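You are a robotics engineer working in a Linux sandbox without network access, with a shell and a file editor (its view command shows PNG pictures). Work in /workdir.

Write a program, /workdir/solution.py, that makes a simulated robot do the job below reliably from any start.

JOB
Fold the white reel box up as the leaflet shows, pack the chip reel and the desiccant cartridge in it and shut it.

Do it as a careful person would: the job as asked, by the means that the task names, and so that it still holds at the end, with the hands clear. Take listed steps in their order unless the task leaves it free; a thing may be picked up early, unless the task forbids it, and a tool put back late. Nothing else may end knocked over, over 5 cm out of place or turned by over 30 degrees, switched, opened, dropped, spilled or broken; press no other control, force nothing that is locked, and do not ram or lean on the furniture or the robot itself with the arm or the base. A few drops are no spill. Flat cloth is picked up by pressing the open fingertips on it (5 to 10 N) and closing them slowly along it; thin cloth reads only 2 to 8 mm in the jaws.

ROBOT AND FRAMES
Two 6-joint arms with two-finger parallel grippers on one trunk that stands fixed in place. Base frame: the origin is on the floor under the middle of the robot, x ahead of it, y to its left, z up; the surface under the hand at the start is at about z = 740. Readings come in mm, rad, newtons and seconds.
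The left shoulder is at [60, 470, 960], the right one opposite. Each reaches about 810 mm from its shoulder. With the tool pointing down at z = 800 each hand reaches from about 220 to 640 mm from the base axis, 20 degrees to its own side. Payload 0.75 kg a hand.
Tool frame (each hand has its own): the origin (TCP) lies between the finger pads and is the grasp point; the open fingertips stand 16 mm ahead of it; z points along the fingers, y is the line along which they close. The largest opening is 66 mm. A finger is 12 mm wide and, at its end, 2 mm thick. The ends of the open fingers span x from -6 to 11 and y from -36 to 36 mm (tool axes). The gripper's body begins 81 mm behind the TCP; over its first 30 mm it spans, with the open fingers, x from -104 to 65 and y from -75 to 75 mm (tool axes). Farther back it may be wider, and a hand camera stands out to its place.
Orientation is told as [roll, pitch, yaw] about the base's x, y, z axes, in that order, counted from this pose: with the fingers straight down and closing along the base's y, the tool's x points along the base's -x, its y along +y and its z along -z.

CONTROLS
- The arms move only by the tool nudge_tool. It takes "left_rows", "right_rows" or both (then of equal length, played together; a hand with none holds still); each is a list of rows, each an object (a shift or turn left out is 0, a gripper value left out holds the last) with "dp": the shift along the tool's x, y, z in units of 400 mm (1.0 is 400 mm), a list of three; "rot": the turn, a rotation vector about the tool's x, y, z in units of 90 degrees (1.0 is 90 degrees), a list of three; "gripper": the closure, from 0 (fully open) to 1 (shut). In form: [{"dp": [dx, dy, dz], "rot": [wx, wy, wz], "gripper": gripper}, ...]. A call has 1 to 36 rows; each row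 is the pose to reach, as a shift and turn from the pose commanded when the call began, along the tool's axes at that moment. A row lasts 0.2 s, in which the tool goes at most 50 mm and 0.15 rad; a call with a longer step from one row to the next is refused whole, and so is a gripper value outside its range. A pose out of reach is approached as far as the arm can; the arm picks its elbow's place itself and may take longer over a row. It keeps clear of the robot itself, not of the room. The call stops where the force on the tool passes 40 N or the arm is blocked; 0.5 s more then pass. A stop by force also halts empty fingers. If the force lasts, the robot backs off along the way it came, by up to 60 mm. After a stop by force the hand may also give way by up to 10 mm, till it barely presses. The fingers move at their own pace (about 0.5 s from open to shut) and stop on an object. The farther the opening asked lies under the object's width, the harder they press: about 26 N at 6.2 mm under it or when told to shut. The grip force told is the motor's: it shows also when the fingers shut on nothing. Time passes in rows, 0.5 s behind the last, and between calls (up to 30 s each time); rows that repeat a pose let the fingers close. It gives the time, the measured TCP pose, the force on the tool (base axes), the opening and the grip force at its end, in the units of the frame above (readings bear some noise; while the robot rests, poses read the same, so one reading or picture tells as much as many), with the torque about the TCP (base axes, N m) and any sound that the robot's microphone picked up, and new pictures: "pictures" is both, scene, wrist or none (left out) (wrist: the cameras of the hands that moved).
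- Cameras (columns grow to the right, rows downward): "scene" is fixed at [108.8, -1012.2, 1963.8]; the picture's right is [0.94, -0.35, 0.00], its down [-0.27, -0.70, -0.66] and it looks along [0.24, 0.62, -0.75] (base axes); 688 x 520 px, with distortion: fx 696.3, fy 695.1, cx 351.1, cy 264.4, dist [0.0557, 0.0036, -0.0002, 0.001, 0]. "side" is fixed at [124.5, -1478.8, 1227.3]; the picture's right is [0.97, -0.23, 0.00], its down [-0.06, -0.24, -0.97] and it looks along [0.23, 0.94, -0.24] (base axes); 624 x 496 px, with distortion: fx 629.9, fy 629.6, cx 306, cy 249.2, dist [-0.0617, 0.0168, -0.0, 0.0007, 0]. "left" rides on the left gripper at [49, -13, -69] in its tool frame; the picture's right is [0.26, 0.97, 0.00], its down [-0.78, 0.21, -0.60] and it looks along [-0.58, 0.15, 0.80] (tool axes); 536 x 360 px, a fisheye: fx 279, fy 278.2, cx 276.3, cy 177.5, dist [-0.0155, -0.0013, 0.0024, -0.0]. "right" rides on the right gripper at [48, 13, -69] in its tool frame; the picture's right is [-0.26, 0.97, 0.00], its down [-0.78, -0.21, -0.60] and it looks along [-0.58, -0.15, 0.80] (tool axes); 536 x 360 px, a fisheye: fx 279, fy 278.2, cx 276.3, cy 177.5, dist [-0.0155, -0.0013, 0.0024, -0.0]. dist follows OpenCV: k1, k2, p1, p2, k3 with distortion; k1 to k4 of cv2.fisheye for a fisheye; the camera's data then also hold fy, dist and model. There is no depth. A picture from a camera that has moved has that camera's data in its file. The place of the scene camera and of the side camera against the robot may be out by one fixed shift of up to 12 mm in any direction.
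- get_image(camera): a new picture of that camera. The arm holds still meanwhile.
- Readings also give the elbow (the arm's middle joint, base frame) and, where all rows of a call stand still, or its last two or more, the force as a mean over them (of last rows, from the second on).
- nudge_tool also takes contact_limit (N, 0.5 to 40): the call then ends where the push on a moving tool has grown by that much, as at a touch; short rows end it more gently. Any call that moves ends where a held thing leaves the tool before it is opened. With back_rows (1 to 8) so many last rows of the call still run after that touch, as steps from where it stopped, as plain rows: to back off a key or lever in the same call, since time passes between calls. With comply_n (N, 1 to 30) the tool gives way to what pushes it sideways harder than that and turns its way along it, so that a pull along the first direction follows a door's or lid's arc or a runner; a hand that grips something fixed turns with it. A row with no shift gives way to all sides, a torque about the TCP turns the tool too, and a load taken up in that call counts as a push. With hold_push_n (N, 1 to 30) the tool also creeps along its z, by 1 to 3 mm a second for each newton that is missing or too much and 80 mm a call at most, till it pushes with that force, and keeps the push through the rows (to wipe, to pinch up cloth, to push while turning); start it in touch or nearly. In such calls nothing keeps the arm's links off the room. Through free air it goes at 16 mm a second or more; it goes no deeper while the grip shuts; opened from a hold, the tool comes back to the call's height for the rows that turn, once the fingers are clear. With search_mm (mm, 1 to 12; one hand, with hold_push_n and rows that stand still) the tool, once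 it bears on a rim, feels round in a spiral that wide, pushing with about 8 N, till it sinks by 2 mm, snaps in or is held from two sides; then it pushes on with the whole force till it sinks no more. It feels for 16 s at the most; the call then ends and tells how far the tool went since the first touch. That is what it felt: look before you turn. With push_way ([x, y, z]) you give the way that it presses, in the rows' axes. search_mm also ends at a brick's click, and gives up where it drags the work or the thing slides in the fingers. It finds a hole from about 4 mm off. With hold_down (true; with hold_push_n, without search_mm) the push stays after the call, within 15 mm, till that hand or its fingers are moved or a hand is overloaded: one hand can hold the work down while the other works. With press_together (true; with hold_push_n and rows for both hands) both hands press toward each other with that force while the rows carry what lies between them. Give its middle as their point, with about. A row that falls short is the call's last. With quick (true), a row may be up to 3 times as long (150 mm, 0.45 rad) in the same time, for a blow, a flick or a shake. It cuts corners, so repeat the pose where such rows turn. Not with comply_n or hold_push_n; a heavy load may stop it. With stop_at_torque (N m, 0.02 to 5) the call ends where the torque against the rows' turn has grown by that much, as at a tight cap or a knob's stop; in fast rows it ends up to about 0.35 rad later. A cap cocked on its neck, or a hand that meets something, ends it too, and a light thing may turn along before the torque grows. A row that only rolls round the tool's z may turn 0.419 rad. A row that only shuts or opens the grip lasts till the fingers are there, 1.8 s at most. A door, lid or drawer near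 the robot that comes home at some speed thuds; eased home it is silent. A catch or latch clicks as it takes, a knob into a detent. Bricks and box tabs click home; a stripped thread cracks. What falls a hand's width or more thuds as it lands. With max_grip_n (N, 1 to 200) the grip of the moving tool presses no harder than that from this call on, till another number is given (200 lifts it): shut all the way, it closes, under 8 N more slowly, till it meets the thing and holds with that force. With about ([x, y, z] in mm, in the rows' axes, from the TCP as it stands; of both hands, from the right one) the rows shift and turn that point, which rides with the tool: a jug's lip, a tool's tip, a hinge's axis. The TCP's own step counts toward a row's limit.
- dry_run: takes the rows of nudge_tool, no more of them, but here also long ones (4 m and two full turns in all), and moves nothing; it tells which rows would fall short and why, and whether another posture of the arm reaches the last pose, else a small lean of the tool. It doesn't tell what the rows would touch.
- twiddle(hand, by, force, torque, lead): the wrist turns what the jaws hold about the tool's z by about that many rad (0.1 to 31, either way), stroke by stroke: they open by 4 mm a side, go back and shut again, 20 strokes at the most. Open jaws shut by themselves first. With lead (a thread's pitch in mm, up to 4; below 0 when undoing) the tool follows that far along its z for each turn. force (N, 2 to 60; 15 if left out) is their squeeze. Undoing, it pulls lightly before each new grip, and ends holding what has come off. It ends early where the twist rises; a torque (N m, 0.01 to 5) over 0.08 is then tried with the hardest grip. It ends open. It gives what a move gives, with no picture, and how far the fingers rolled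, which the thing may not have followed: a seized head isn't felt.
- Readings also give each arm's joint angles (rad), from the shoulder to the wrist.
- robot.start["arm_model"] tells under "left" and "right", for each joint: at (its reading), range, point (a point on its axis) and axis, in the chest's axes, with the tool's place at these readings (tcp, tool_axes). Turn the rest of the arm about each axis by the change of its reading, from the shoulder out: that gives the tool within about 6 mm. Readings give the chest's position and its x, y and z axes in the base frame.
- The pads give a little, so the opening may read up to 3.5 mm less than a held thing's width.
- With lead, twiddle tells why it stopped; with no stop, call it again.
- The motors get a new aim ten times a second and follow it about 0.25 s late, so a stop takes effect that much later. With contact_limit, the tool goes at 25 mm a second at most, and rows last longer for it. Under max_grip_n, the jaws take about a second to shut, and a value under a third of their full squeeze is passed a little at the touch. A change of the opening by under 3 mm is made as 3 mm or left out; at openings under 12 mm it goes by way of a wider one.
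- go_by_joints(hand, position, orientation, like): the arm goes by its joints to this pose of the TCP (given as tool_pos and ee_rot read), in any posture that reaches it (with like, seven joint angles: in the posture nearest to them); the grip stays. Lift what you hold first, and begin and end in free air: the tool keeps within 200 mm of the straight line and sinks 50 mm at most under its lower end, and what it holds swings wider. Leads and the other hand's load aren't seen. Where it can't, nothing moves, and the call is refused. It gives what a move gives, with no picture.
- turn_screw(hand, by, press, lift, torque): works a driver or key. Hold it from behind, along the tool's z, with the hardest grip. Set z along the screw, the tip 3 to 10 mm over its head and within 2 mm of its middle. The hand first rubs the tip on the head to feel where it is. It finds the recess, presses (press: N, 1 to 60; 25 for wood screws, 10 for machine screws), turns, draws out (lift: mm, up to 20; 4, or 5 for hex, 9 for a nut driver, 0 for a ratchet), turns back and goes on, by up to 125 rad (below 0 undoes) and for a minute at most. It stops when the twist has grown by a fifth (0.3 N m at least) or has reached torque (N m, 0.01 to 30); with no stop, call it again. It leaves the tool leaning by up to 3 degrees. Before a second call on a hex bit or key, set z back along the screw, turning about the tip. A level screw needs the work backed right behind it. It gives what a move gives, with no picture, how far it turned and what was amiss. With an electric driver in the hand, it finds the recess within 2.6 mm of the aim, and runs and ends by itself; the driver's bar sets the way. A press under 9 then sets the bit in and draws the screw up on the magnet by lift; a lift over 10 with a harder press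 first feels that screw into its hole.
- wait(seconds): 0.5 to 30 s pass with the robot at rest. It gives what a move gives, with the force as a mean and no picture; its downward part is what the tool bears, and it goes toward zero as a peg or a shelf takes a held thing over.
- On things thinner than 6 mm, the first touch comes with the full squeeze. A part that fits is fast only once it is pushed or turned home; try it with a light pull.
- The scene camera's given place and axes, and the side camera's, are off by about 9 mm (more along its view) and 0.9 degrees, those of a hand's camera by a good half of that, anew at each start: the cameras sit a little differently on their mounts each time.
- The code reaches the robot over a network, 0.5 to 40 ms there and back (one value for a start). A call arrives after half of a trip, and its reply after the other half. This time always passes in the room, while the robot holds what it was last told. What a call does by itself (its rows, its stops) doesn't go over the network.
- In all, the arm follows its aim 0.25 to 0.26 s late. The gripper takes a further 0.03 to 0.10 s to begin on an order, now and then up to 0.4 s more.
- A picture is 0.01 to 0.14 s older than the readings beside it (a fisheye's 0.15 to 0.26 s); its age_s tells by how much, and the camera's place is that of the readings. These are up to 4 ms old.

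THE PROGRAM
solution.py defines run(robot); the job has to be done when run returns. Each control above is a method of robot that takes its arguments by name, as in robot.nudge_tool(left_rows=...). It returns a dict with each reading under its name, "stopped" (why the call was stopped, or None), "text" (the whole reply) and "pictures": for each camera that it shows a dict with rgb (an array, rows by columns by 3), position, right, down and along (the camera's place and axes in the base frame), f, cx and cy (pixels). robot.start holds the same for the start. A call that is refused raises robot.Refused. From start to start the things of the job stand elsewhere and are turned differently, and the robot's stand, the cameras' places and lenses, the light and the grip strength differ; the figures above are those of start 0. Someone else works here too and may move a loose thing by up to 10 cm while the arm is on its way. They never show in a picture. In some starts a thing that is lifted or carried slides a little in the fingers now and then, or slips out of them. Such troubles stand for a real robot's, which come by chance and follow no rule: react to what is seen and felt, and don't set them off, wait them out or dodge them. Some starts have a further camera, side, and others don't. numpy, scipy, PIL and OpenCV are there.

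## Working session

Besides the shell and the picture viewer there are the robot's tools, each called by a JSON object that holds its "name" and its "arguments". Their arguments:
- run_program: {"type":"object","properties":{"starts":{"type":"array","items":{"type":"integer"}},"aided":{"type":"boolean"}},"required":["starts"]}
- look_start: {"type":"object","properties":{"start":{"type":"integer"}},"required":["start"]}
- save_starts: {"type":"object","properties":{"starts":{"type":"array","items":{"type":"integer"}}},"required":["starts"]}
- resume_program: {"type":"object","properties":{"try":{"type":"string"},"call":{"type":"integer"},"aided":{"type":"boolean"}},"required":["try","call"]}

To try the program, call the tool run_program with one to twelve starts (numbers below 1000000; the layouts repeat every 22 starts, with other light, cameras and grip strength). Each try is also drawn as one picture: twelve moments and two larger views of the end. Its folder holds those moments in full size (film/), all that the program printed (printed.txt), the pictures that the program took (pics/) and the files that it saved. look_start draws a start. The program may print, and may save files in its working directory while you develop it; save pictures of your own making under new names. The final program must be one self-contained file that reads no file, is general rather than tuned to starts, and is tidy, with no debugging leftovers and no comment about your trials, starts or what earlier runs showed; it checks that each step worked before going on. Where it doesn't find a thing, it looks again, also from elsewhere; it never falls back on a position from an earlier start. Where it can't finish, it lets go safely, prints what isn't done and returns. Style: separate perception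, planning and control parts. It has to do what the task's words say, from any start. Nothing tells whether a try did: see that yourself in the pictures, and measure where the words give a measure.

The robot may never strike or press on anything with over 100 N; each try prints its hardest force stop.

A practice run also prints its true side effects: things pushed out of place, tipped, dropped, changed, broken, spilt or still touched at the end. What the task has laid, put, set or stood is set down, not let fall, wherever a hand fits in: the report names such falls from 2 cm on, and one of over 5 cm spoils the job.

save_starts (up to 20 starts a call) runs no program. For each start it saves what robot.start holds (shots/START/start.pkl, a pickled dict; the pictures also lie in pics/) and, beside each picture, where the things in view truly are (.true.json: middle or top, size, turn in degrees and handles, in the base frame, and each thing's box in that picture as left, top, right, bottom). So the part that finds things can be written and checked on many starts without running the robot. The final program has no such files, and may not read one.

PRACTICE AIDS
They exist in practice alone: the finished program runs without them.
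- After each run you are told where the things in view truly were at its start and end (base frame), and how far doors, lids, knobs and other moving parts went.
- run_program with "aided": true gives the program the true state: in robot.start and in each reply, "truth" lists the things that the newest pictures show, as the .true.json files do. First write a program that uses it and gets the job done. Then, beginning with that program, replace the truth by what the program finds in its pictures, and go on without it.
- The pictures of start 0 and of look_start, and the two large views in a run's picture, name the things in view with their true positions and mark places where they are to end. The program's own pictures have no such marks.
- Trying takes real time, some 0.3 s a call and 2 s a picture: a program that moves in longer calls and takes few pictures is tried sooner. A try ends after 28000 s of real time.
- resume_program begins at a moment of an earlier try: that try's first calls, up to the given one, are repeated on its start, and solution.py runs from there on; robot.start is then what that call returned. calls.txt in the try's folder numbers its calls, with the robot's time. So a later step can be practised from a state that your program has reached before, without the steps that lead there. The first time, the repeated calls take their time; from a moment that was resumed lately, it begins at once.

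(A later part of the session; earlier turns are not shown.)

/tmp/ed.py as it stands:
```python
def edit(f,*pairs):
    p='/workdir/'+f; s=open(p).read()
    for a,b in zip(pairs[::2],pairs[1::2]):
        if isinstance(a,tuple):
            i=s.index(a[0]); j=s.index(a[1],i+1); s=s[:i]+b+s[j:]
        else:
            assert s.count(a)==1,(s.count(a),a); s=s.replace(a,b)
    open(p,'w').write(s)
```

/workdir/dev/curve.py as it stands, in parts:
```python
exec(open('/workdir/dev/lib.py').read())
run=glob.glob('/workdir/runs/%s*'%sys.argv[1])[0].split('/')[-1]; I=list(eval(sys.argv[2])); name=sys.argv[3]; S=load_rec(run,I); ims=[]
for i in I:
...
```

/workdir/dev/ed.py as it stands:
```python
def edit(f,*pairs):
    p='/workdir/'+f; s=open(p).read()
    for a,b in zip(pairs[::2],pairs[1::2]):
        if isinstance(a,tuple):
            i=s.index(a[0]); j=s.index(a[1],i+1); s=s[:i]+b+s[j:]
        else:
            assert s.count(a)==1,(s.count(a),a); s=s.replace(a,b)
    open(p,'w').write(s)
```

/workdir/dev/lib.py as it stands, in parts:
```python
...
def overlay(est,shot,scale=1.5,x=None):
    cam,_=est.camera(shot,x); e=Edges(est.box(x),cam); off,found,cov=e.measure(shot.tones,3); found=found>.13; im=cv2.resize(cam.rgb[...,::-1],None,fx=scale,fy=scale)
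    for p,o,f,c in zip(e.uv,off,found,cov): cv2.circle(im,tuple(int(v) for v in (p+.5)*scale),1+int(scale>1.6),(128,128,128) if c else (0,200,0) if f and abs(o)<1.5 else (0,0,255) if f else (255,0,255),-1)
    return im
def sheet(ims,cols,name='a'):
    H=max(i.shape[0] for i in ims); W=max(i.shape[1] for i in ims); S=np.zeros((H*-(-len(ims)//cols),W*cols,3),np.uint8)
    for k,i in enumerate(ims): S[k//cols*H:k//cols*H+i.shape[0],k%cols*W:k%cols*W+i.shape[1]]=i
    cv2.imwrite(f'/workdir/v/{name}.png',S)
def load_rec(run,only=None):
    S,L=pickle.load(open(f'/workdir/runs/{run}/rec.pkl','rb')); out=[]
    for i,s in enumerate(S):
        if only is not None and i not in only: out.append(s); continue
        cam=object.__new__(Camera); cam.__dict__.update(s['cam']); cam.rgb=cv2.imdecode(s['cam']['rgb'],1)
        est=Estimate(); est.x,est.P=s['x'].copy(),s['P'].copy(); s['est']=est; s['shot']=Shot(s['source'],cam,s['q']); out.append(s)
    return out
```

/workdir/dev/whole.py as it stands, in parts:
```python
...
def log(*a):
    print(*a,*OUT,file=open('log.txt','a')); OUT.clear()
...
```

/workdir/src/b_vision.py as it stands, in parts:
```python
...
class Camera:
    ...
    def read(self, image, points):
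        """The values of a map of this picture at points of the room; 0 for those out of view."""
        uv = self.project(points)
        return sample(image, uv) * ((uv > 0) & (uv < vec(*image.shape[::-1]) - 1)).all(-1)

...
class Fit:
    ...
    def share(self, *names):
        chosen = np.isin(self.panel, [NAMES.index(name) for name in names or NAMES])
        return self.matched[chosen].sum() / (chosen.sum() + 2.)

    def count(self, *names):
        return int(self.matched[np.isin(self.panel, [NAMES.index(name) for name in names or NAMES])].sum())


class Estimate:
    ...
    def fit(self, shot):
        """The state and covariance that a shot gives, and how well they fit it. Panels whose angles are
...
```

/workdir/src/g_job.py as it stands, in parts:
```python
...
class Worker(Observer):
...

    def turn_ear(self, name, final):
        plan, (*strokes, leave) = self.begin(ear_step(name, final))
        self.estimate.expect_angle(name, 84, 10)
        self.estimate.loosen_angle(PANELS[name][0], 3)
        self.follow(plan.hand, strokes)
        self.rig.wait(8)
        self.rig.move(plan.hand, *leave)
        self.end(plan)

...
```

{"name": "run_program", "arguments": {"starts": [0,3,8,17], "aided": true}}

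```text
start 0: the program ran to its end; ended at 1104 s after 399 calls; force stops 0; side effects: none; picture: runs/084_start0/film.png
truly, at the start (base frame, mm): white reel box middle [437.0, -51.0, 741.0], turned 13.0 degrees; chip reel middle [527.0, -387.0, 835.0], turned 13.0 degrees; white reel box inside top [436.0, -50.0, 743.0], turned 13.0 degrees; desiccant cartridge middle [558.0, 379.0, 748.0], turned 62.0 degrees; white reel box back wall middle [406.0, 82.0, 741.0], turned to -0.0 degrees (shut 90.0, open 0.0); white reel box left back ear middle [277.0, 52.0, 741.0], turned to 0.0 degrees (shut 90.0, open 0.0); white reel box lid middle [376.0, 211.0, 741.0], turned to 0.0 degrees (shut 90.0, open 0.0); white reel box left lid wing middle [256.0, 187.0, 741.0], turned to 0.0 degrees (shut 90.0, open 0.0); white reel box right back ear middle [535.0, 112.0, 741.0], turned to 0.0 degrees (shut 90.0, open 0.0); white reel box right lid wing middle [494.0, 242.0, 741.0], turned to 0.0 degrees (shut 90.0, open 0.0); white reel box left side middle [308.0, -81.0, 741.0], turned to 0.0 degrees (shut 90.0, open 0.0); white reel box lid flap middle [347.0, 335.0, 741.0], turned to 0.0 degrees (shut 90.0, open 0.0); white reel box right side middle [566.0, -22.0, 741.0], turned to 0.0 degrees (shut 90.0, open 0.0); white reel box front wall middle [468.0, -185.0, 741.0], turned to -0.0 degrees (shut 90.0, open 0.0); white reel box left front ear middle [339.0, -215.0, 741.0], turned to 0.0 degrees (shut 90.0, open 0.0)
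truly, at the end (base frame, mm): white reel box middle [410.0, -32.0, 742.0], turned 2.0 degrees; chip reel middle [527.0, -387.0, 835.0], turned 13.0 degrees; white reel box inside top [410.0, -30.0, 743.0], turned 2.0 degrees; desiccant cartridge middle [578.0, 542.0, 748.0], turned 0.0 degrees; white reel box inner wall middle [417.0, -191.0, 803.0], turned to 27.1 degrees (shut 90.0, open 0.0); white reel box lid flap middle [394.0, 364.0, 742.0], turned to 0.3 degrees (shut 90.0, open 0.0); reel holder middle [526.0, -388.0, 761.0], turned -77.0 degrees; white reel box wall top middle [416.0, -186.0, 775.0], turned to 18.2 degrees (shut 90.0, open 0.0); white reel box lid middle [399.0, 237.0, 741.0], turned to -0.0 degrees (shut 90.0, open 0.0); white reel box left lid wing middle [277.0, 235.0, 742.0], turned to 1.2 degrees (shut 90.0, open 0.0); white reel box right lid wing middle [521.0, 246.0, 742.0], turned to 1.2 degrees (shut 90.0, open 0.0); white reel box front wall middle [416.0, -164.0, 757.0], turned to 37.4 degrees (shut 90.0, open 0.0); white reel box left front ear middle [333.0, -149.0, 771.0], turned to 79.6 degrees (shut 90.0, open 0.0); white reel box right front ear middle [496.0, -141.0, 771.0], turned to 82.1 degrees (shut 90.0, open 0.0); white reel box back wall middle [404.0, 105.0, 741.0], turned to -0.0 degrees (shut 90.0, open 0.0); white reel box left back ear middle [323.0, 79.0, 771.0], turned to 78.0 degrees (shut 90.0, open 0.0)
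truly, parts that move: white reel box back wall turns from 90 (shut) to 0 (open) degrees: -0 at the start, -3.6 to 9.8 on the way, -0 at the end; white reel box left back ear turns from 90 (shut) to 0 (open) degrees: 0 at the start, -41.5 to 132.7 on the way, 78 at the end; white reel box lid turns from 90 (shut) to 0 (open) degrees: 0 at the start, -2.2 to 3.6 on the way, -0 at the end; white reel box left lid wing turns from 90 (shut) to 0 (open) degrees: 0 at the start, 0 to 1.4 on the way, 1.2 at the end; white reel box right back ear turns from 90 (shut) to 0 (open) degrees: 0 at the start, -18.7 to 139.5 on the way, 82.3 at the end; white reel box right lid wing turns from 90 (shut) to 0 (open) degrees: 0 at the start, 0 to 3.1 on the way, 1.2 at the end; white reel box left side turns from 90 (shut) to 0 (open) degrees: 0 at the start, 0 to 149.9 on the way, 82.1 at the end; white reel box lid flap turns from 90 (shut) to 0 (open) degrees: 0 at the start, -0.1 to 0.3 on the way, 0.3 at the end
step 3
achieve:2320 < fold_front:2374 < trial:2537 <run_path>.Failure: rolling the front wall in did not work

start 3: the program ran to its end; ended at 1381 s after 539 calls; force stops 0; side effects: none; picture: runs/084_start3/film.png
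truly, at the start (base frame, mm): white reel box middle [465.0, -149.0, 741.0], turned 11.0 degrees; chip reel middle [525.0, -423.0, 835.0], turned -7.0 degrees; white reel box inside top [465.0, -147.0, 743.0], turned 11.0 degrees; desiccant cartridge middle [531.0, 311.0, 748.0], turned 30.0 degrees; white reel box left lid wing middle [293.0, 96.0, 741.0], turned to 0.0 degrees (shut 90.0, open 0.0); white reel box left back ear middle [309.0, -40.0, 741.0], turned to 0.0 degrees (shut 90.0, open 0.0); white reel box lid middle [414.0, 116.0, 741.0], turned to 0.0 degrees (shut 90.0, open 0.0); white reel box back wall middle [439.0, -14.0, 741.0], turned to -0.0 degrees (shut 90.0, open 0.0); white reel box lid flap middle [389.0, 241.0, 741.0], turned to 0.0 degrees (shut 90.0, open 0.0); white reel box left side middle [335.0, -174.0, 741.0], turned to 0.0 degrees (shut 90.0, open 0.0); white reel box right lid wing middle [533.0, 142.0, 741.0], turned to 0.0 degrees (shut 90.0, open 0.0); white reel box right back ear middle [569.0, 11.0, 741.0], turned to 0.0 degrees (shut 90.0, open 0.0)
truly, at the end (base frame, mm): white reel box middle [399.0, -23.0, 741.0], turned 0.0 degrees; chip reel middle [392.0, -13.0, 752.0], turned -44.0 degrees; white reel box inside top [399.0, -21.0, 743.0], turned 0.0 degrees; desiccant cartridge middle [397.0, -19.0, 770.0], turned 89.0 degrees; reel holder middle [524.0, -423.0, 761.0], turned -97.0 degrees; white reel box wall top middle [398.0, -132.0, 793.0], turned to 79.1 degrees (shut 90.0, open 0.0); white reel box front wall middle [398.0, -135.0, 767.0], turned to 89.6 degrees (shut 90.0, open 0.0); white reel box inner wall middle [398.0, -128.0, 769.0], turned to 99.9 degrees (shut 90.0, open 0.0); white reel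 box left front ear middle [320.0, -131.0, 767.0], turned to 89.6 degrees (shut 90.0, open 0.0); white reel box lid flap middle [398.0, -123.0, 765.0], turned to 85.7 degrees (shut 90.0, open 0.0); white reel box right front ear middle [475.0, -132.0, 767.0], turned to 89.6 degrees (shut 90.0, open 0.0); white reel box back wall middle [400.0, 90.0, 767.0], turned to 87.6 degrees (shut 90.0, open 0.0); white reel box left back ear middle [321.0, 86.0, 767.0], turned to 89.5 degrees (shut 90.0, open 0.0); white reel box right back ear middle [478.0, 85.0, 767.0], turned to 89.5 degrees (shut 90.0, open 0.0)
truly, parts that move: white reel box left lid wing turns from 90 (shut) to 0 (open) degrees: 0 at the start, 0 to 146.9 on the way, 88 at the end; white reel box left back ear turns from 90 (shut) to 0 (open) degrees: 0 at the start, -22.3 to 135.9 on the way, 89.5 at the end; white reel box lid turns from 90 (shut) to 0 (open) degrees: 0 at the start, -5.9 to 94.2 on the way, 94.1 at the end; white reel box back wall turns from 90 (shut) to 0 (open) degrees: -0 at the start, -3.6 to 90.5 on the way, 87.6 at the end; white reel box lid flap turns from 90 (shut) to 0 (open) degrees: 0 at the start, 0 to 125.5 on the way, 85.7 at the end; white reel box left side turns from 90 (shut) to 0 (open) degrees: 0 at the start, 0 to 144.1 on the way, 89.6 at the end; white reel box right lid wing turns from 90 (shut) to 0 (open) degrees: 0 at the start, 0 to 164 on the way, 97.4 at the end; white reel box right back ear turns from 90 (shut) to 0 (open) degrees: 0 at the start, -25.8 to 141 on the way, 89.5 at the end
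step 7

start 8: the program ran to its end; ended at 1590 s after 601 calls; force stops 0; side effects: none; picture: runs/084_start8/film.png
truly, at the start (base frame, mm): white reel box middle [475.0, -7.0, 741.0], turned 14.0 degrees; chip reel middle [599.0, -306.0, 835.0], turned 37.0 degrees; white reel box inside top [475.0, -6.0, 743.0], turned 14.0 degrees; desiccant cartridge middle [382.0, 498.0, 748.0], turned -19.0 degrees; white reel box back wall middle [441.0, 126.0, 741.0], turned to -0.0 degrees (shut 90.0, open 0.0); white reel box lid middle [409.0, 254.0, 741.0], turned to 0.0 degrees (shut 90.0, open 0.0); white reel box left back ear middle [313.0, 93.0, 741.0], turned to 0.0 degrees (shut 90.0, open 0.0); white reel box left lid wing middle [289.0, 227.0, 741.0], turned to 0.0 degrees (shut 90.0, open 0.0); white reel box right back ear middle [569.0, 158.0, 741.0], turned to 0.0 degrees (shut 90.0, open 0.0); white reel box right lid wing middle [526.0, 287.0, 741.0], turned to 0.0 degrees (shut 90.0, open 0.0); white reel box left side middle [347.0, -40.0, 741.0], turned to 0.0 degrees (shut 90.0, open 0.0); white reel box lid flap middle [377.0, 377.0, 741.0], turned to 0.0 degrees (shut 90.0, open 0.0); white reel box right side middle [603.0, 25.0, 741.0], turned to 0.0 degrees (shut 90.0, open 0.0); white reel box front wall middle [509.0, -141.0, 741.0], turned to -0.0 degrees (shut 90.0, open 0.0); white reel box left front ear middle [381.0, -173.0, 741.0], turned to 0.0 degrees (shut 90.0, open 0.0); white reel box wall top middle [516.0, -169.0, 741.0], turned to -0.0 degrees (shut 90.0, open 0.0)
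truly, at the end (base frame, mm): white reel box middle [404.0, -15.0, 741.0], turned 0.0 degrees; chip reel middle [410.0, -12.0, 752.0], turned -60.0 degrees; white reel box inside top [404.0, -13.0, 743.0], turned 0.0 degrees; desiccant cartridge middle [408.0, -12.0, 770.0], turned -61.0 degrees; white reel box wall top middle [404.0, -123.0, 793.0], turned to 81.4 degrees (shut 90.0, open 0.0); reel holder middle [597.0, -307.0, 761.0], turned -53.0 degrees; white reel box front wall middle [404.0, -126.0, 767.0], turned to 89.5 degrees (shut 90.0, open 0.0); white reel box inner wall middle [404.0, -119.0, 768.0], turned to 97.7 degrees (shut 90.0, open 0.0); white reel box left front ear middle [327.0, -123.0, 767.0], turned to 89.6 degrees (shut 90.0, open 0.0); white reel box lid flap middle [404.0, -115.0, 765.0], turned to 85.7 degrees (shut 90.0, open 0.0); white reel box right front ear middle [482.0, -123.0, 767.0], turned to 89.6 degrees (shut 90.0, open 0.0); white reel box back wall middle [404.0, 98.0, 767.0], turned to 87.7 degrees (shut 90.0, open 0.0); white reel box left back ear middle [326.0, 94.0, 767.0], turned to 89.5 degrees (shut 90.0, open 0.0); white reel box right back ear middle [482.0, 94.0, 767.0], turned to 89.5 degrees (shut 90.0, open 0.0)
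truly, parts that move: white reel box back wall turns from 90 (shut) to 0 (open) degrees: -0 at the start, -3.6 to 90.5 on the way, 87.7 at the end; white reel box lid turns from 90 (shut) to 0 (open) degrees: 0 at the start, -5.9 to 94.2 on the way, 94.1 at the end; white reel box left back ear turns from 90 (shut) to 0 (open) degrees: 0 at the start, -23.5 to 138.8 on the way, 89.5 at the end; white reel box left lid wing turns from 90 (shut) to 0 (open) degrees: 0 at the start, 0 to 144.8 on the way, 88 at the end; white reel box right back ear turns from 90 (shut) to 0 (open) degrees: 0 at the start, -64.5 to 136.1 on the way, 89.5 at the end; white reel box right lid wing turns from 90 (shut) to 0 (open) degrees: 0 at the start, 0 to 163.3 on the way, 97.1 at the end; white reel box left side turns from 90 (shut) to 0 (open) degrees: 0 at the start, 0 to 144.6 on the way, 89.6 at the end; white reel box lid flap turns from 90 (shut) to 0 (open) degrees: 0 at the start, 0 to 126.5 on the way, 85.7 at the end
step 7

start 17: the program ran to its end; ended at 1424 s after 551 calls; force stops 0; side effects: none; picture: runs/084_start17/film.png
truly, at the start (base frame, mm): white reel box middle [413.0, 61.0, 741.0], turned -21.0 degrees; chip reel middle [626.0, -257.0, 835.0], turned 32.0 degrees; white reel box inside top [414.0, 63.0, 743.0], turned -21.0 degrees; desiccant cartridge middle [373.0, 518.0, 748.0], turned 145.0 degrees; white reel box left back ear middle [339.0, 236.0, 741.0], turned to 0.0 degrees (shut 90.0, open 0.0); white reel box back wall middle [462.0, 189.0, 741.0], turned to -0.0 degrees (shut 90.0, open 0.0); white reel box left side middle [290.0, 108.0, 741.0], turned to 0.0 degrees (shut 90.0, open 0.0); white reel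 box left lid wing middle [396.0, 360.0, 741.0], turned to 0.0 degrees (shut 90.0, open 0.0); white reel box lid middle [509.0, 312.0, 741.0], turned to 0.0 degrees (shut 90.0, open 0.0); white reel box right back ear middle [585.0, 142.0, 741.0], turned to 0.0 degrees (shut 90.0, open 0.0); white reel box right side middle [537.0, 14.0, 741.0], turned to 0.0 degrees (shut 90.0, open 0.0); white reel box left front ear middle [241.0, -20.0, 741.0], turned to -0.0 degrees (shut 90.0, open 0.0); white reel box right lid wing middle [625.0, 272.0, 741.0], turned to 0.0 degrees (shut 90.0, open 0.0); white reel box front wall middle [364.0, -67.0, 741.0], turned to -0.0 degrees (shut 90.0, open 0.0); white reel box lid flap middle [555.0, 432.0, 741.0], turned to 0.0 degrees (shut 90.0, open 0.0); white reel box wall top middle [354.0, -94.0, 741.0], turned to -0.0 degrees (shut 90.0, open 0.0)
truly, at the end (base frame, mm): white reel box middle [405.0, -38.0, 741.0], turned 0.0 degrees; chip reel middle [417.0, -36.0, 752.0], turned -31.0 degrees; white reel box inside top [405.0, -36.0, 743.0], turned 0.0 degrees; desiccant cartridge middle [409.0, -35.0, 770.0], turned -32.0 degrees; white reel box wall top middle [405.0, -147.0, 793.0], turned to 81.5 degrees (shut 90.0, open 0.0); white reel box front wall middle [405.0, -150.0, 767.0], turned to 89.5 degrees (shut 90.0, open 0.0); white reel box inner wall middle [405.0, -143.0, 768.0], turned to 97.6 degrees (shut 90.0, open 0.0); white reel box left front ear middle [328.0, -146.0, 767.0], turned to 89.6 degrees (shut 90.0, open 0.0); white reel box lid flap middle [405.0, -138.0, 765.0], turned to 85.9 degrees (shut 90.0, open 0.0); white reel box right front ear middle [482.0, -147.0, 767.0], turned to 89.6 degrees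 (shut 90.0, open 0.0); reel holder middle [624.0, -258.0, 761.0], turned -58.0 degrees; white reel box back wall middle [406.0, 75.0, 767.0], turned to 87.8 degrees (shut 90.0, open 0.0); white reel box left back ear middle [328.0, 71.0, 767.0], turned to 89.5 degrees (shut 90.0, open 0.0); white reel box right back ear middle [484.0, 70.0, 767.0], turned to 89.5 degrees (shut 90.0, open 0.0); white reel box lid middle [406.0, -31.0, 789.0], turned to 93.9 degrees (shut 90.0, open 0.0)
truly, parts that move: white reel box left back ear turns from 90 (shut) to 0 (open) degrees: 0 at the start, -17.4 to 144.8 on the way, 89.5 at the end; white reel box back wall turns from 90 (shut) to 0 (open) degrees: -0 at the start, -3.7 to 90.5 on the way, 87.8 at the end; white reel box left side turns from 90 (shut) to 0 (open) degrees: 0 at the start, 0 to 142.3 on the way, 90.3 at the end; white reel box left lid wing turns from 90 (shut) to 0 (open) degrees: 0 at the start, 0 to 153.6 on the way, 91.7 at the end; white reel box lid turns from 90 (shut) to 0 (open) degrees: 0 at the start, -3.1 to 93.9 on the way, 93.9 at the end; white reel box right back ear turns from 90 (shut) to 0 (open) degrees: 0 at the start, -74.1 to 139.9 on the way, 89.5 at the end; white reel box right side turns from 90 (shut) to 0 (open) degrees: 0 at the start, 0 to 159.5 on the way, 89.5 at the end; white reel box left front ear turns from 90 (shut) to 0 (open) degrees: -0 at the start, -17.4 to 141.1 on the way, 89.6 at the end
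shutting the lid: the box was not found
step 7
```

```bash
cd /workdir; cat > dev/lg.py <<'EOF'
# usage: lg.py RUN_startN [from to] : compact log
import sys,re,glob
for d in sorted(glob.glob('/workdir/runs/'+sys.argv[1])):
    print('=====',d.split('/')[-1]); t=open(d+'/log.txt').read(); lo,hi=(int(sys.argv[2]),int(sys.argv[3])) if len(sys.argv)>3 else (0,9999)
    if len(sys.argv)<5: t=re.sub(r' ?[lrs]\d+:(0\.[789]\d|1\.00)','',t)
    t=re.sub(r' ?E\(-?[0-2],-?[0-2],-?0\.\d\)','',t); t=re.sub(r'\n +=>',' =>',t); t=re.sub(r'\n +\n','\n',t); t=re.sub(r' t\d+ ',' ',t); t=re.sub(r'~[012]/','/',t)
    t=t.replace('back ear','bE').replace('front ear','fE').replace('turn_ear','ear').replace('<held thing>','<h>'); t=re.sub(r'(\d)\.\d\b',r'\1',t)
    for l in t.splitlines():
        m=re.match(r'#(\d+)',l)
        if l.startswith('END'): print(l[:24])
        elif (lo<=int(m[1])<=hi if m else lo==0): print(re.sub(r'(\S+)( .*=> )\1=',r'\1\2',l))
EOF
python3 dev/lg.py '084_start[03]'
```

```text
===== 084_start0
bearings [437 -51 y13 ] edge [212.   0.]
   reel [ 527 -387   14] [527, -387, 835] 13
   cartridge [558 378  62] [558, 379, 748] 62
   leaflet [728 -70.    7] [727, -68, 873] -83
#40 take cartridge
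#45 lay left cartridge
#49 roll side+ {0.47 r a40f-1s0} => 2/1?[437 -48 y12 ]
#67 roll side+ {0.46 r a40f-1s0} => 8/7?[435 -44 y11 ]
#85 fold side+ 148 18 {0.24 l a85f-1s-24l8} => 85/85?[436 -42 y13 ]
#105 tilt side- {0.32 l a70f1s-15} => 9/9?[436 -43 y13 ]
#121 fold side- 148 18 {0.32 r a0f-1s0l8} => 83/82?[442 -38 y11 ]
#142 fold side- 150 18 {0.34 r a0f-1s0l14} => 89/89?[443 -38 y11 ]
#161 ear bE+ 140 {0.97 l h270l20f-1} => 83/82[443 -38 y11 ]
#179 ear bE- 140 {0.89 l h0l10f1} => 79/78?[442 -38 y11 ]
#197 ear fE+ 140 {1.00 r h0l20f1} <h> => 80/82[442 -37 y11 ]
#218 ear fE- 140 {0.90 r h0l0f1} <h> <h> => 79/79[441 -36 y11 ]
#239 carry  to 392 15 -12 {0.86 r a0f1s0}
#239 tilt front l62:0.56 l63:X {0.48 l a60f-1s15 E(-2,-3,-0)} => 10/9 top=-1/0 inner=-0/0[398 15 y-11 ]
#261 carry  to 410 -35 2 {0.87 l a0f1s0}
#261 curl  r68:0.58 {0.53 r f-1s0} => front=47/48 top=38~4/17 inner=4~4/24[413 -34 y2 ] OFF top 38/18 OFF inner 4/24
#285 curl  {0.56 r f-1s0} => front=51/48 top=35~4/18 inner=2~4/25[413 -34 y2 ] OFF top 35/18 OFF inner 2/26
#304 curl  {0.64 r f-1s-24 E(-3,-0,0)} => front=36/37 top=38~4/17 inner=3~4/24[412 -34 y2 ] OFF top 38/17 OFF inner 3/25
#323 curl  {0.56 r f-1s0} => front=36/37 top=40~4/17 inner=3~4/25[412 -33 y2 ] OFF top 40/18 OFF inner 3/26
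#342 curl  {0.56 r f-1s0 E(-3,-1,0)} => front=35/37 top=40~4/18 inner=6~4/26[411 -33 y2 ] OFF top 40/18 OFF inner 6/27
#361 curl  {0.28 r f1s0} => front=36/37 top=40~4/18 inner=4~4/26[411 -32 y2 ] OFF top 40/18 OFF inner 4/27
#380 curl  {0.29 r f1s0 E(-3,-1,0)} => front=37/37 top=40~4/18 inner=3~4/27[410 -32 y2 ] OFF top 40/18 OFF inner 3/27
END #399 cpu39 side+=81/
===== 084_start3
bearings E(7,1,-0) [465 -149 y11 ] edge [272.   0.]
   reel [ 534 -422   -7] [525, -423, 835] -7
   cartridge [539 311  30] [531, 311, 748] 30
   leaflet [811 -22   2]
#44 take cartridge
#49 lay left cartridge => back=-0/-0? E(6,5,-0)[458 -134 y9 ] r19:X s21:0.62
#53 drag  to 428 -35 -12 => back=0/-0? E(5,10,0)[452 -124 y7 ] s23:0.63
#67 drag  to 428 -35 -12
#53 roll side+ {0.15 l a85f-1s12 E(4,9,-0)} => 5/5? E(4,9,0)[450 -124 y6 ] s27:0.66 => back=-0/-0 E(5,11,0)[419 -61 y-5 ] s29:0.66
#98 drag  to 410 -10 -12
#98 fold side+ 148 18 {0.81 r a-85f1s24l8 E(5,11,0)} => 87/86? E(5,10,0)[419 -60 y-6 ] s33:0.66
#129 tilt side- {0.65 r a-70f-1s0 E(5,10,-0)} => 8/8? E(4,10,0)[420 -61 y-7 ] s37:0.65
#145 carry  to 410 -10 -12 {1.00 r a-60f1s20 E(4,10,0)}
#145 fold side- 148 18 l40:X {0.22 l a85f1s12l8 E(5,11,0)} => 86/86? E(4,11,0)[410 -25 y-12 ] s45:0.62
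#171 ear bE+ 140 {0.90 l h315l20f-1 E(4,11,0)} <h> => 84/83? E(4,11,0)[410 -25 y-12 ] s49:0.64
#192 ear bE- 140 {1.00 l h0l0f-1 E(4,10,0)} <h> <h> <h> <h> => 81/80 E(5,11,0)[408 -24 y-11 ] s53:0.62
#222 ear fE+ 140 {1.00 r h0l0f1 E(6,11,0)} <h> <h> <h> => 82/82 E(5,11,0)[409 -23 y-11 ] s57:0.67
#246 ear fE- 140 r58:X r61:X {0.91 r h135l10f1 E(5,11,0)} <h> => 83/83 E(4,11,0)[409 -23 y-11 ] s63:0.68
#269 tilt front {0.43 l a60f-1s30 E(4,10,0)} => 11/10 top=-1/0 inner=-1/-0 E(5,11,0)[408 -24 y-11 ]
#285 carry  to 428 -35 -12 {1.00 l a0f1s0 E(4,11,0)}
#285 curl  r70:X l71:X {0.49 r f-1s-24 E(3,12,0)} => front=49/48 top=36~4/25 inner=2~4/17 E(4,11,0)[425 -42 y-11 ] OFF top 36/25 OFF inner 2/18 s76:0.58
#311 fold side+ 97 r78:0.67 {0.60 r a-85f1s24l14 E(3,10,0)}
#324 fold side- 97 {0.84 l a40f-1s0l14 E(4,9,0)}
#337 tuck  r81:X r84:0.59 {0.71 r f1s12 E(4,6,0)} => front=87/89 top=82/79 inner=97/100 E(5,11,0)[423 -44 y-11 ] OFF fE+ 81/90 OFF fE- 83/90 s87:X
#360 tilt wing+ {0.45 r a-20f1s-15 E(5,10,0)} => 10/9 E(4,11,0)[424 -45 y-11 ] s91:0.61
#377 carry  to 405 -105 -4 {1.00 r a0f1s0 E(4,11,0)}
#377 fold wing+ 142 12 {0.44 l a280f-1s-24l8 E(6,9,0)} => 98/98 E(5,10,0)[402 -117 y-4 ] s97:X
#399 tilt wing- {0.67 r a-20f-1s0 E(5,10,0)} => 8/9 E(7,12,0)[401 -118 y-4 ] s101:X
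#415 fold wing- 142 12 {0.32 l a280f1s0l14 E(6,11,0)} => 86/87 E(6,12,0)[401 -119 y-4 ] s105:X
#432 tilt flap r107:X {0.51 r a0f-1s15 E(7,12,0)} <click> <click> => 8/8 E(4,10,0)[403 -120 y-4 ] s109:X
#448 fold flap 118 0 {0.39 l a0f1s0l14 E(6,11,0)} => 64/62 E(6,12,0)[402 -121 y-4 ] s113:X
#464 raise_lid  {0.35 l a-40f1s0 E(6,11,0)} => back=32/32? lid=16/15 E(5,10,0)[402 -120 y-4 ] s117:X
#484 take reel
#489 lay right reel
#496 carry  to 400 -10 0 r121:X l122:0.68 s123:X {1.00 r a0f1s0 E(4,10,0)} r124:X
#503 take cartridge
#508 lay left cartridge
#513 close_lid  r128:X l129:X s130:0.61 {0.83 r l26 E(3,14,0)} r131:X => back=92/87 lid=90/94? E(2,13,0)[399 -23 y0 ] OFF bE+ 81/90 OFF bE- 80/90 s134:X
END #539 cpu48 side+=91/
```

```bash
cd /workdir && python3 - <<'EOF'
exec(open('/workdir/dev/ed.py').read())
edit('dev/lg.py',"    t=re.sub(r' ?E\\(-?[0-2],-?[0-2],-?0\\.\\d\\)','',t);","""    E=np.array([[float(v) for v in m] for m in re.findall(r'E\\((\\S+?),(\\S+?),(\\S+?)\\)',t)] or [[0,0,0]]); g=np.median(E,0); print('gauge',g)
    t=re.sub(r' ?E\\((\\S+?),(\\S+?),(\\S+?)\\)',lambda m:(lambda d:' E(%.0f,%.0f,%.0f)'%tuple(d) if (abs(d)>[2,2,1]).any() else '')(np.array([float(v) for v in m.groups()])-g),t); t=re.sub(r'\\[\\d+ -?\\d+ y-?\\d+ \\]','',t); t=re.sub(r' s\\d+:0\\.\\d\\d','',t)
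   ""","import sys,re,glob","import sys,re,glob,numpy as np")
EOF
python3 dev/lg.py '084_start8'; python3 dev/lg.py '084_start17'
```

```text
===== 084_start8
gauge [-1.   2.  -0.1]
bearings  edge [316.   0.] l9:0.68
   reel [ 600 -305   37] [599, -306, 835] 37
   cartridge [382 502 -19] [382, 498, 748] -19
   leaflet [786  22   4] [787, 20, 873] -86 => back=0/-0
#40 drag  to 464 -10 24 => back=0/-0
#51 drag  to 464 -10 24 => back=0/0
#62 drag  to 464 -10 24 => back=0/-0
#73 drag  to 464 -10 24
#40 roll side+ r25:0.69 r26:0.66 {-0.11 r a-40f1s0} => 5/4? => back=0/-0
#102 drag  to 464 15 24 => back=-0/-0
#113 drag  to 464 15 24 => back=-0/0
#124 drag  to 464 15 24 => back=-0/-0
#135 drag  to 464 15 24
#102 roll side+ r37:0.65 r38:0.63 {-0.14 r a-40f1s0} => 8/8?
#165 fold side+ 148 18 {0.92 l a85f-1s-24l8} => 95/94?
#184 tilt side- {0.59 l a70f1s-15} => 11/10?
#200 fold side- 148 18 {0.51 r a-40f-1s0l8} => 85/86?
#220 ear bE+ 140 {0.82 l h0l0f-1} <h> => 81/80 l55:0.67
#241 ear bE- 140 {0.98 l h0l0f1} <h> => 83/82 l59:0.59
#262 carry  to 410 -10 -12 r61:0.59 {1.00 r a0f1s0}
#262 ear fE+ 140 r63:0.59 {1.00 r h0l0f1} <h> <h> => 79/80
#291 ear fE- 140 r67:0.56 r68:0.56 {0.73 r h135l10f1} <h> => 81/81
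#315 tilt front {0.47 l a60f-1s30} => 12/9 top=-1/0 inner=-2/0
#331 carry  to 428 -35 -12 {1.00 l a0f1s0}
#331 curl  {0.50 r f-1s-24} => front=47/48 top=40~4/28 inner=3~4/13 OFF top 40/28 OFF inner 3/13 l81:0.68
#355 fold side+ 97 {0.73 r a-85f1s24l14}
#368 fold side- 97 {0.70 l a85f1s0l14}
#381 tuck  r87:X l88:X r90:0.68 {0.71 r f1s12 E(4,-1,0)} <click> <click> => front=87/89 top=82/80 inner=97/98 E(4,-1,1) OFF fE+ 81/90 OFF fE- 80/90
#404 tilt wing+ {0.44 r a-20f1s-15} => 12/10
#420 carry  to 405 -105 -4 {1.00 r a0f1s0}
#420 fold wing+ 142 12 {0.54 l a280f-1s-24l8} => 99/97
#442 carry  to 423 -130 -4 r104:0.63 {1.00 r a0f1s0}
#442 tilt wing- {0.66 r a-20f-1s0} => 9/9
#463 fold wing- 142 12 {0.22 l a280f1s0l14} => 85/86
#480 tilt flap {0.26 r a0f-1s15} => 5/5 l116:0.58
#496 tilt flap r119:X {0.26 r a0f-1s15} => 8/8
#512 fold flap 118 0 {0.50 l a0f1s0l14} => 64/63 l124:0.65
#528 raise_lid  l126:0.62 l127:0.69 {0.35 l a-40f1s0} => back=37/35? lid=7/8 l128:0.63
#548 take reel
#553 lay right reel
#560 carry  to 400 -10 0 {1.00 r a0f1s0} r134:0.64
#565 take cartridge
#570 lay left cartridge
#575 close_lid  r138:X l139:X {0.52 r l26} r141:0.62 => back=86/87 lid=95/94? OFF bE+ 83/90 OFF fE+ 82/90 OFF fE- 83/90
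END #601 cpu83 side+=92/
===== 084_start17
gauge [-3.   1.   0.4]
bearings  edge [260.  -1.] r16:X
   reel [ 624 -253   32] [626, -257, 835] 32
   cartridge [367 519 -35. ] [373, 518, 748] 145
   leaflet [774 127  -4] [779, 118, 873] -95
#41 roll side+ {0.45 l a40f1s-12} => 7/7?
#60 fold side+ 148 18 {0.66 r a-85f-1s24l14} => 96/95?
#79 tilt side- {0.53 r a-70f-1s15} => 10/9
#95 carry  to 428 -10 -12 {1.00 r a-60f1s20}
#95 fold side- 148 18 {0.48 l a40f1s0l14} => 85/84? OFF fE- -15/-6
#118 ear bE+ 140 {0.26 l h315l20f-1} <h> => 83/82?
#139 ear bE- 140 {1.00 l h0l0f-1} <h> <h> => 86/85
#163 ear fE+ 140 {1.00 r h0l10f1} <h> <h> <h> => 82/83
#190 ear fE- 140 {0.99 r h135l10f1} <h> => 83/83
#211 tilt front {0.44 l a60f-1s30} => 10/9 top=-0/0 inner=-0/0
#227 carry  to 410 -35 -12 {1.00 l a0f1s0}
#227 curl  r57:X l58:X r60:0.69 {0.17 r f1s0} => front=55/48 top=47~4/29 inner=8~4/14 OFF front 55/48 OFF top 47/29 OFF inner 8/14
#253 fold side+ 97 {0.74 r a-85f1s0l14}
#266 fold side- 97 {0.88 l a40f-1s0l14}
#279 tuck  r68:0.64 r69:0.60 {0.72 r f1s12} <click> <click> => front=88/89 top=82/80 inner=97/98 OFF fE+ 83/90 OFF fE- 83/90
#301 tilt wing+ {0.72 r a-20f1s-15} => 10/9
#317 carry  to 405 -130 -4 {1.00 r a0f1s0}
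#317 fold wing+ 142 12 {0.36 l a280f-1s-24l8} => 95/94
#339 tilt wing- {0.61 r a-20f-1s0} => 9/10
#355 fold wing- 142 12 {0.20 l a280f1s0l14} => 78/78
#372 fold wing- 151 12 {0.32 l a280f1s0l14} => 91/91
#390 tilt flap {0.37 r a0f-1s15} => 8/8 l97:0.65
#406 fold flap 118 0 {0.63 l a0f1s0l14} => 62/61 OFF fE- 83/90
#422 raise_lid  l103:0.66 l104:0.67 {0.35 l a-40f1s0} => back=36/36? lid=8/8
#442 carry  to 400 -35 0 {1.00 r a0f1s0} r108:0.60
#447 take reel
#452 lay right reel
#459 take cartridge
#464 lay left cartridge
#469 close_lid  r115:X l116:X s117:X !!the box was not found => back=35/34 lid=7/7
#525 close_lid  r141:X l142:X {0.81 r l26} r144:X r145:0.56 => back=88/87 lid=93/93 OFF bE+ 83/90
END #551 cpu62 side+=90/
```

View /workdir/runs/084_start8/film.png

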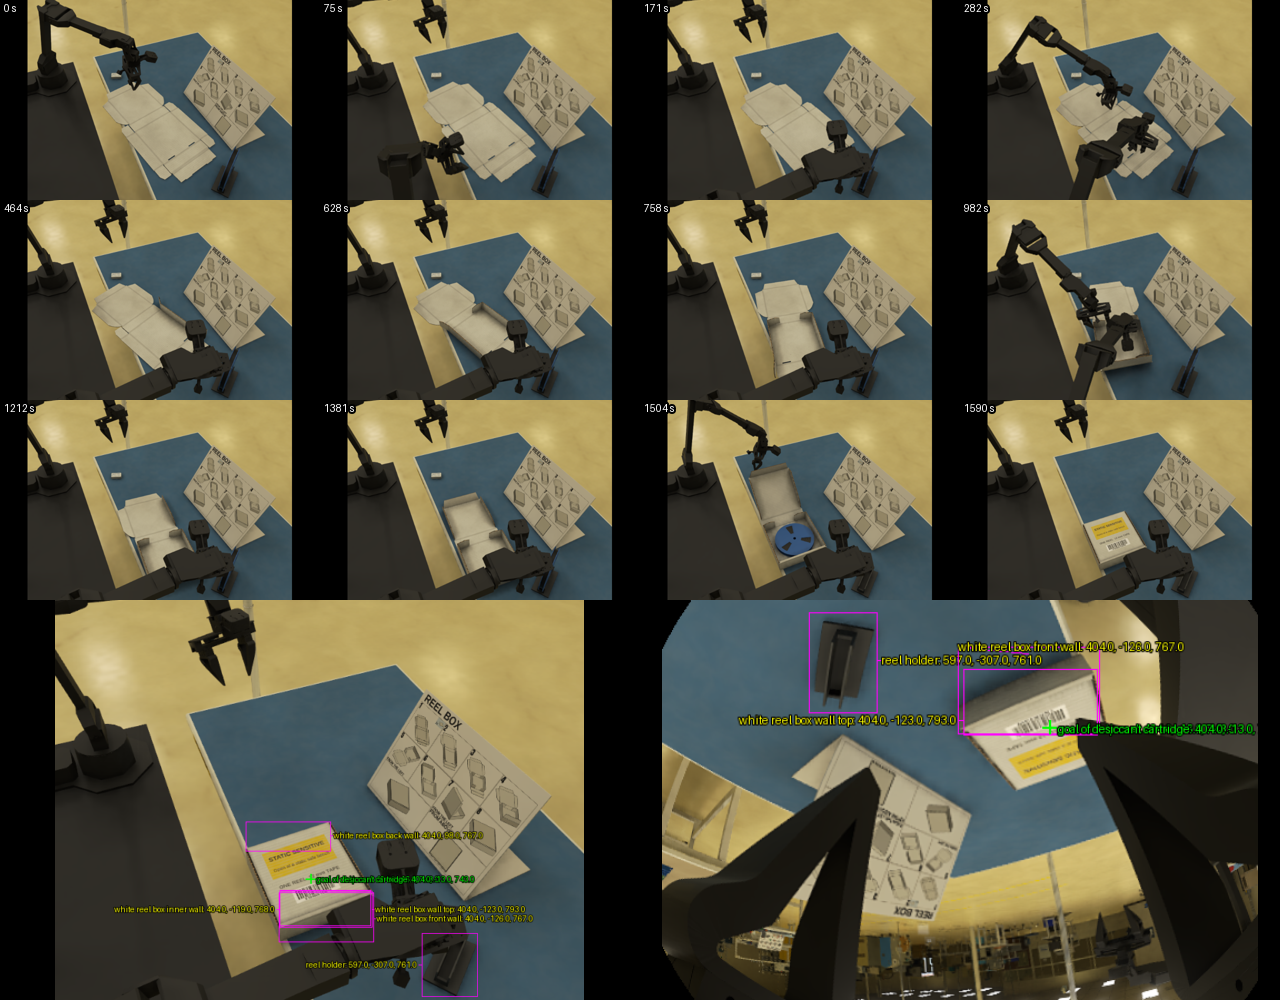

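```bash
cd /workdir && cat > dev/ov.py <<'EOF'
# usage: ov.py "RUN:i,j RUN:k" [scale] [cols] : shots with the estimate after each
exec(open('/workdir/dev/lib.py').read())
ims=[]
for part in sys.argv[1].split():
  run,I=part.split(':'); run=run.replace('_','_start'); I=[int(i) for i in I.split(',')]; S=load_rec(run,I)
  for i in I:
    s=S[i]; x,P,f=s['est'].fit(s['shot']); im=overlay(s['est'],s['shot'],(float(sys.argv[2]) if len(sys.argv)>2 else 1)*(.69 if s['q'] is None else 1),x)
    cv2.putText(im,'%s:%d %.2f n%d'%(run[9:],i,f.share(),f.count()),(5,16),0,.5,(0,255,255),2); ims.append(im)
sheet(ims,int(sys.argv[3]) if len(sys.argv)>3 else 3)
EOF
python3 dev/ov.py "084_3:58,61,70,71,81,121,113 084_17:115,116,117,144 084_0:63" .9 3
```

```text
(no output)
```

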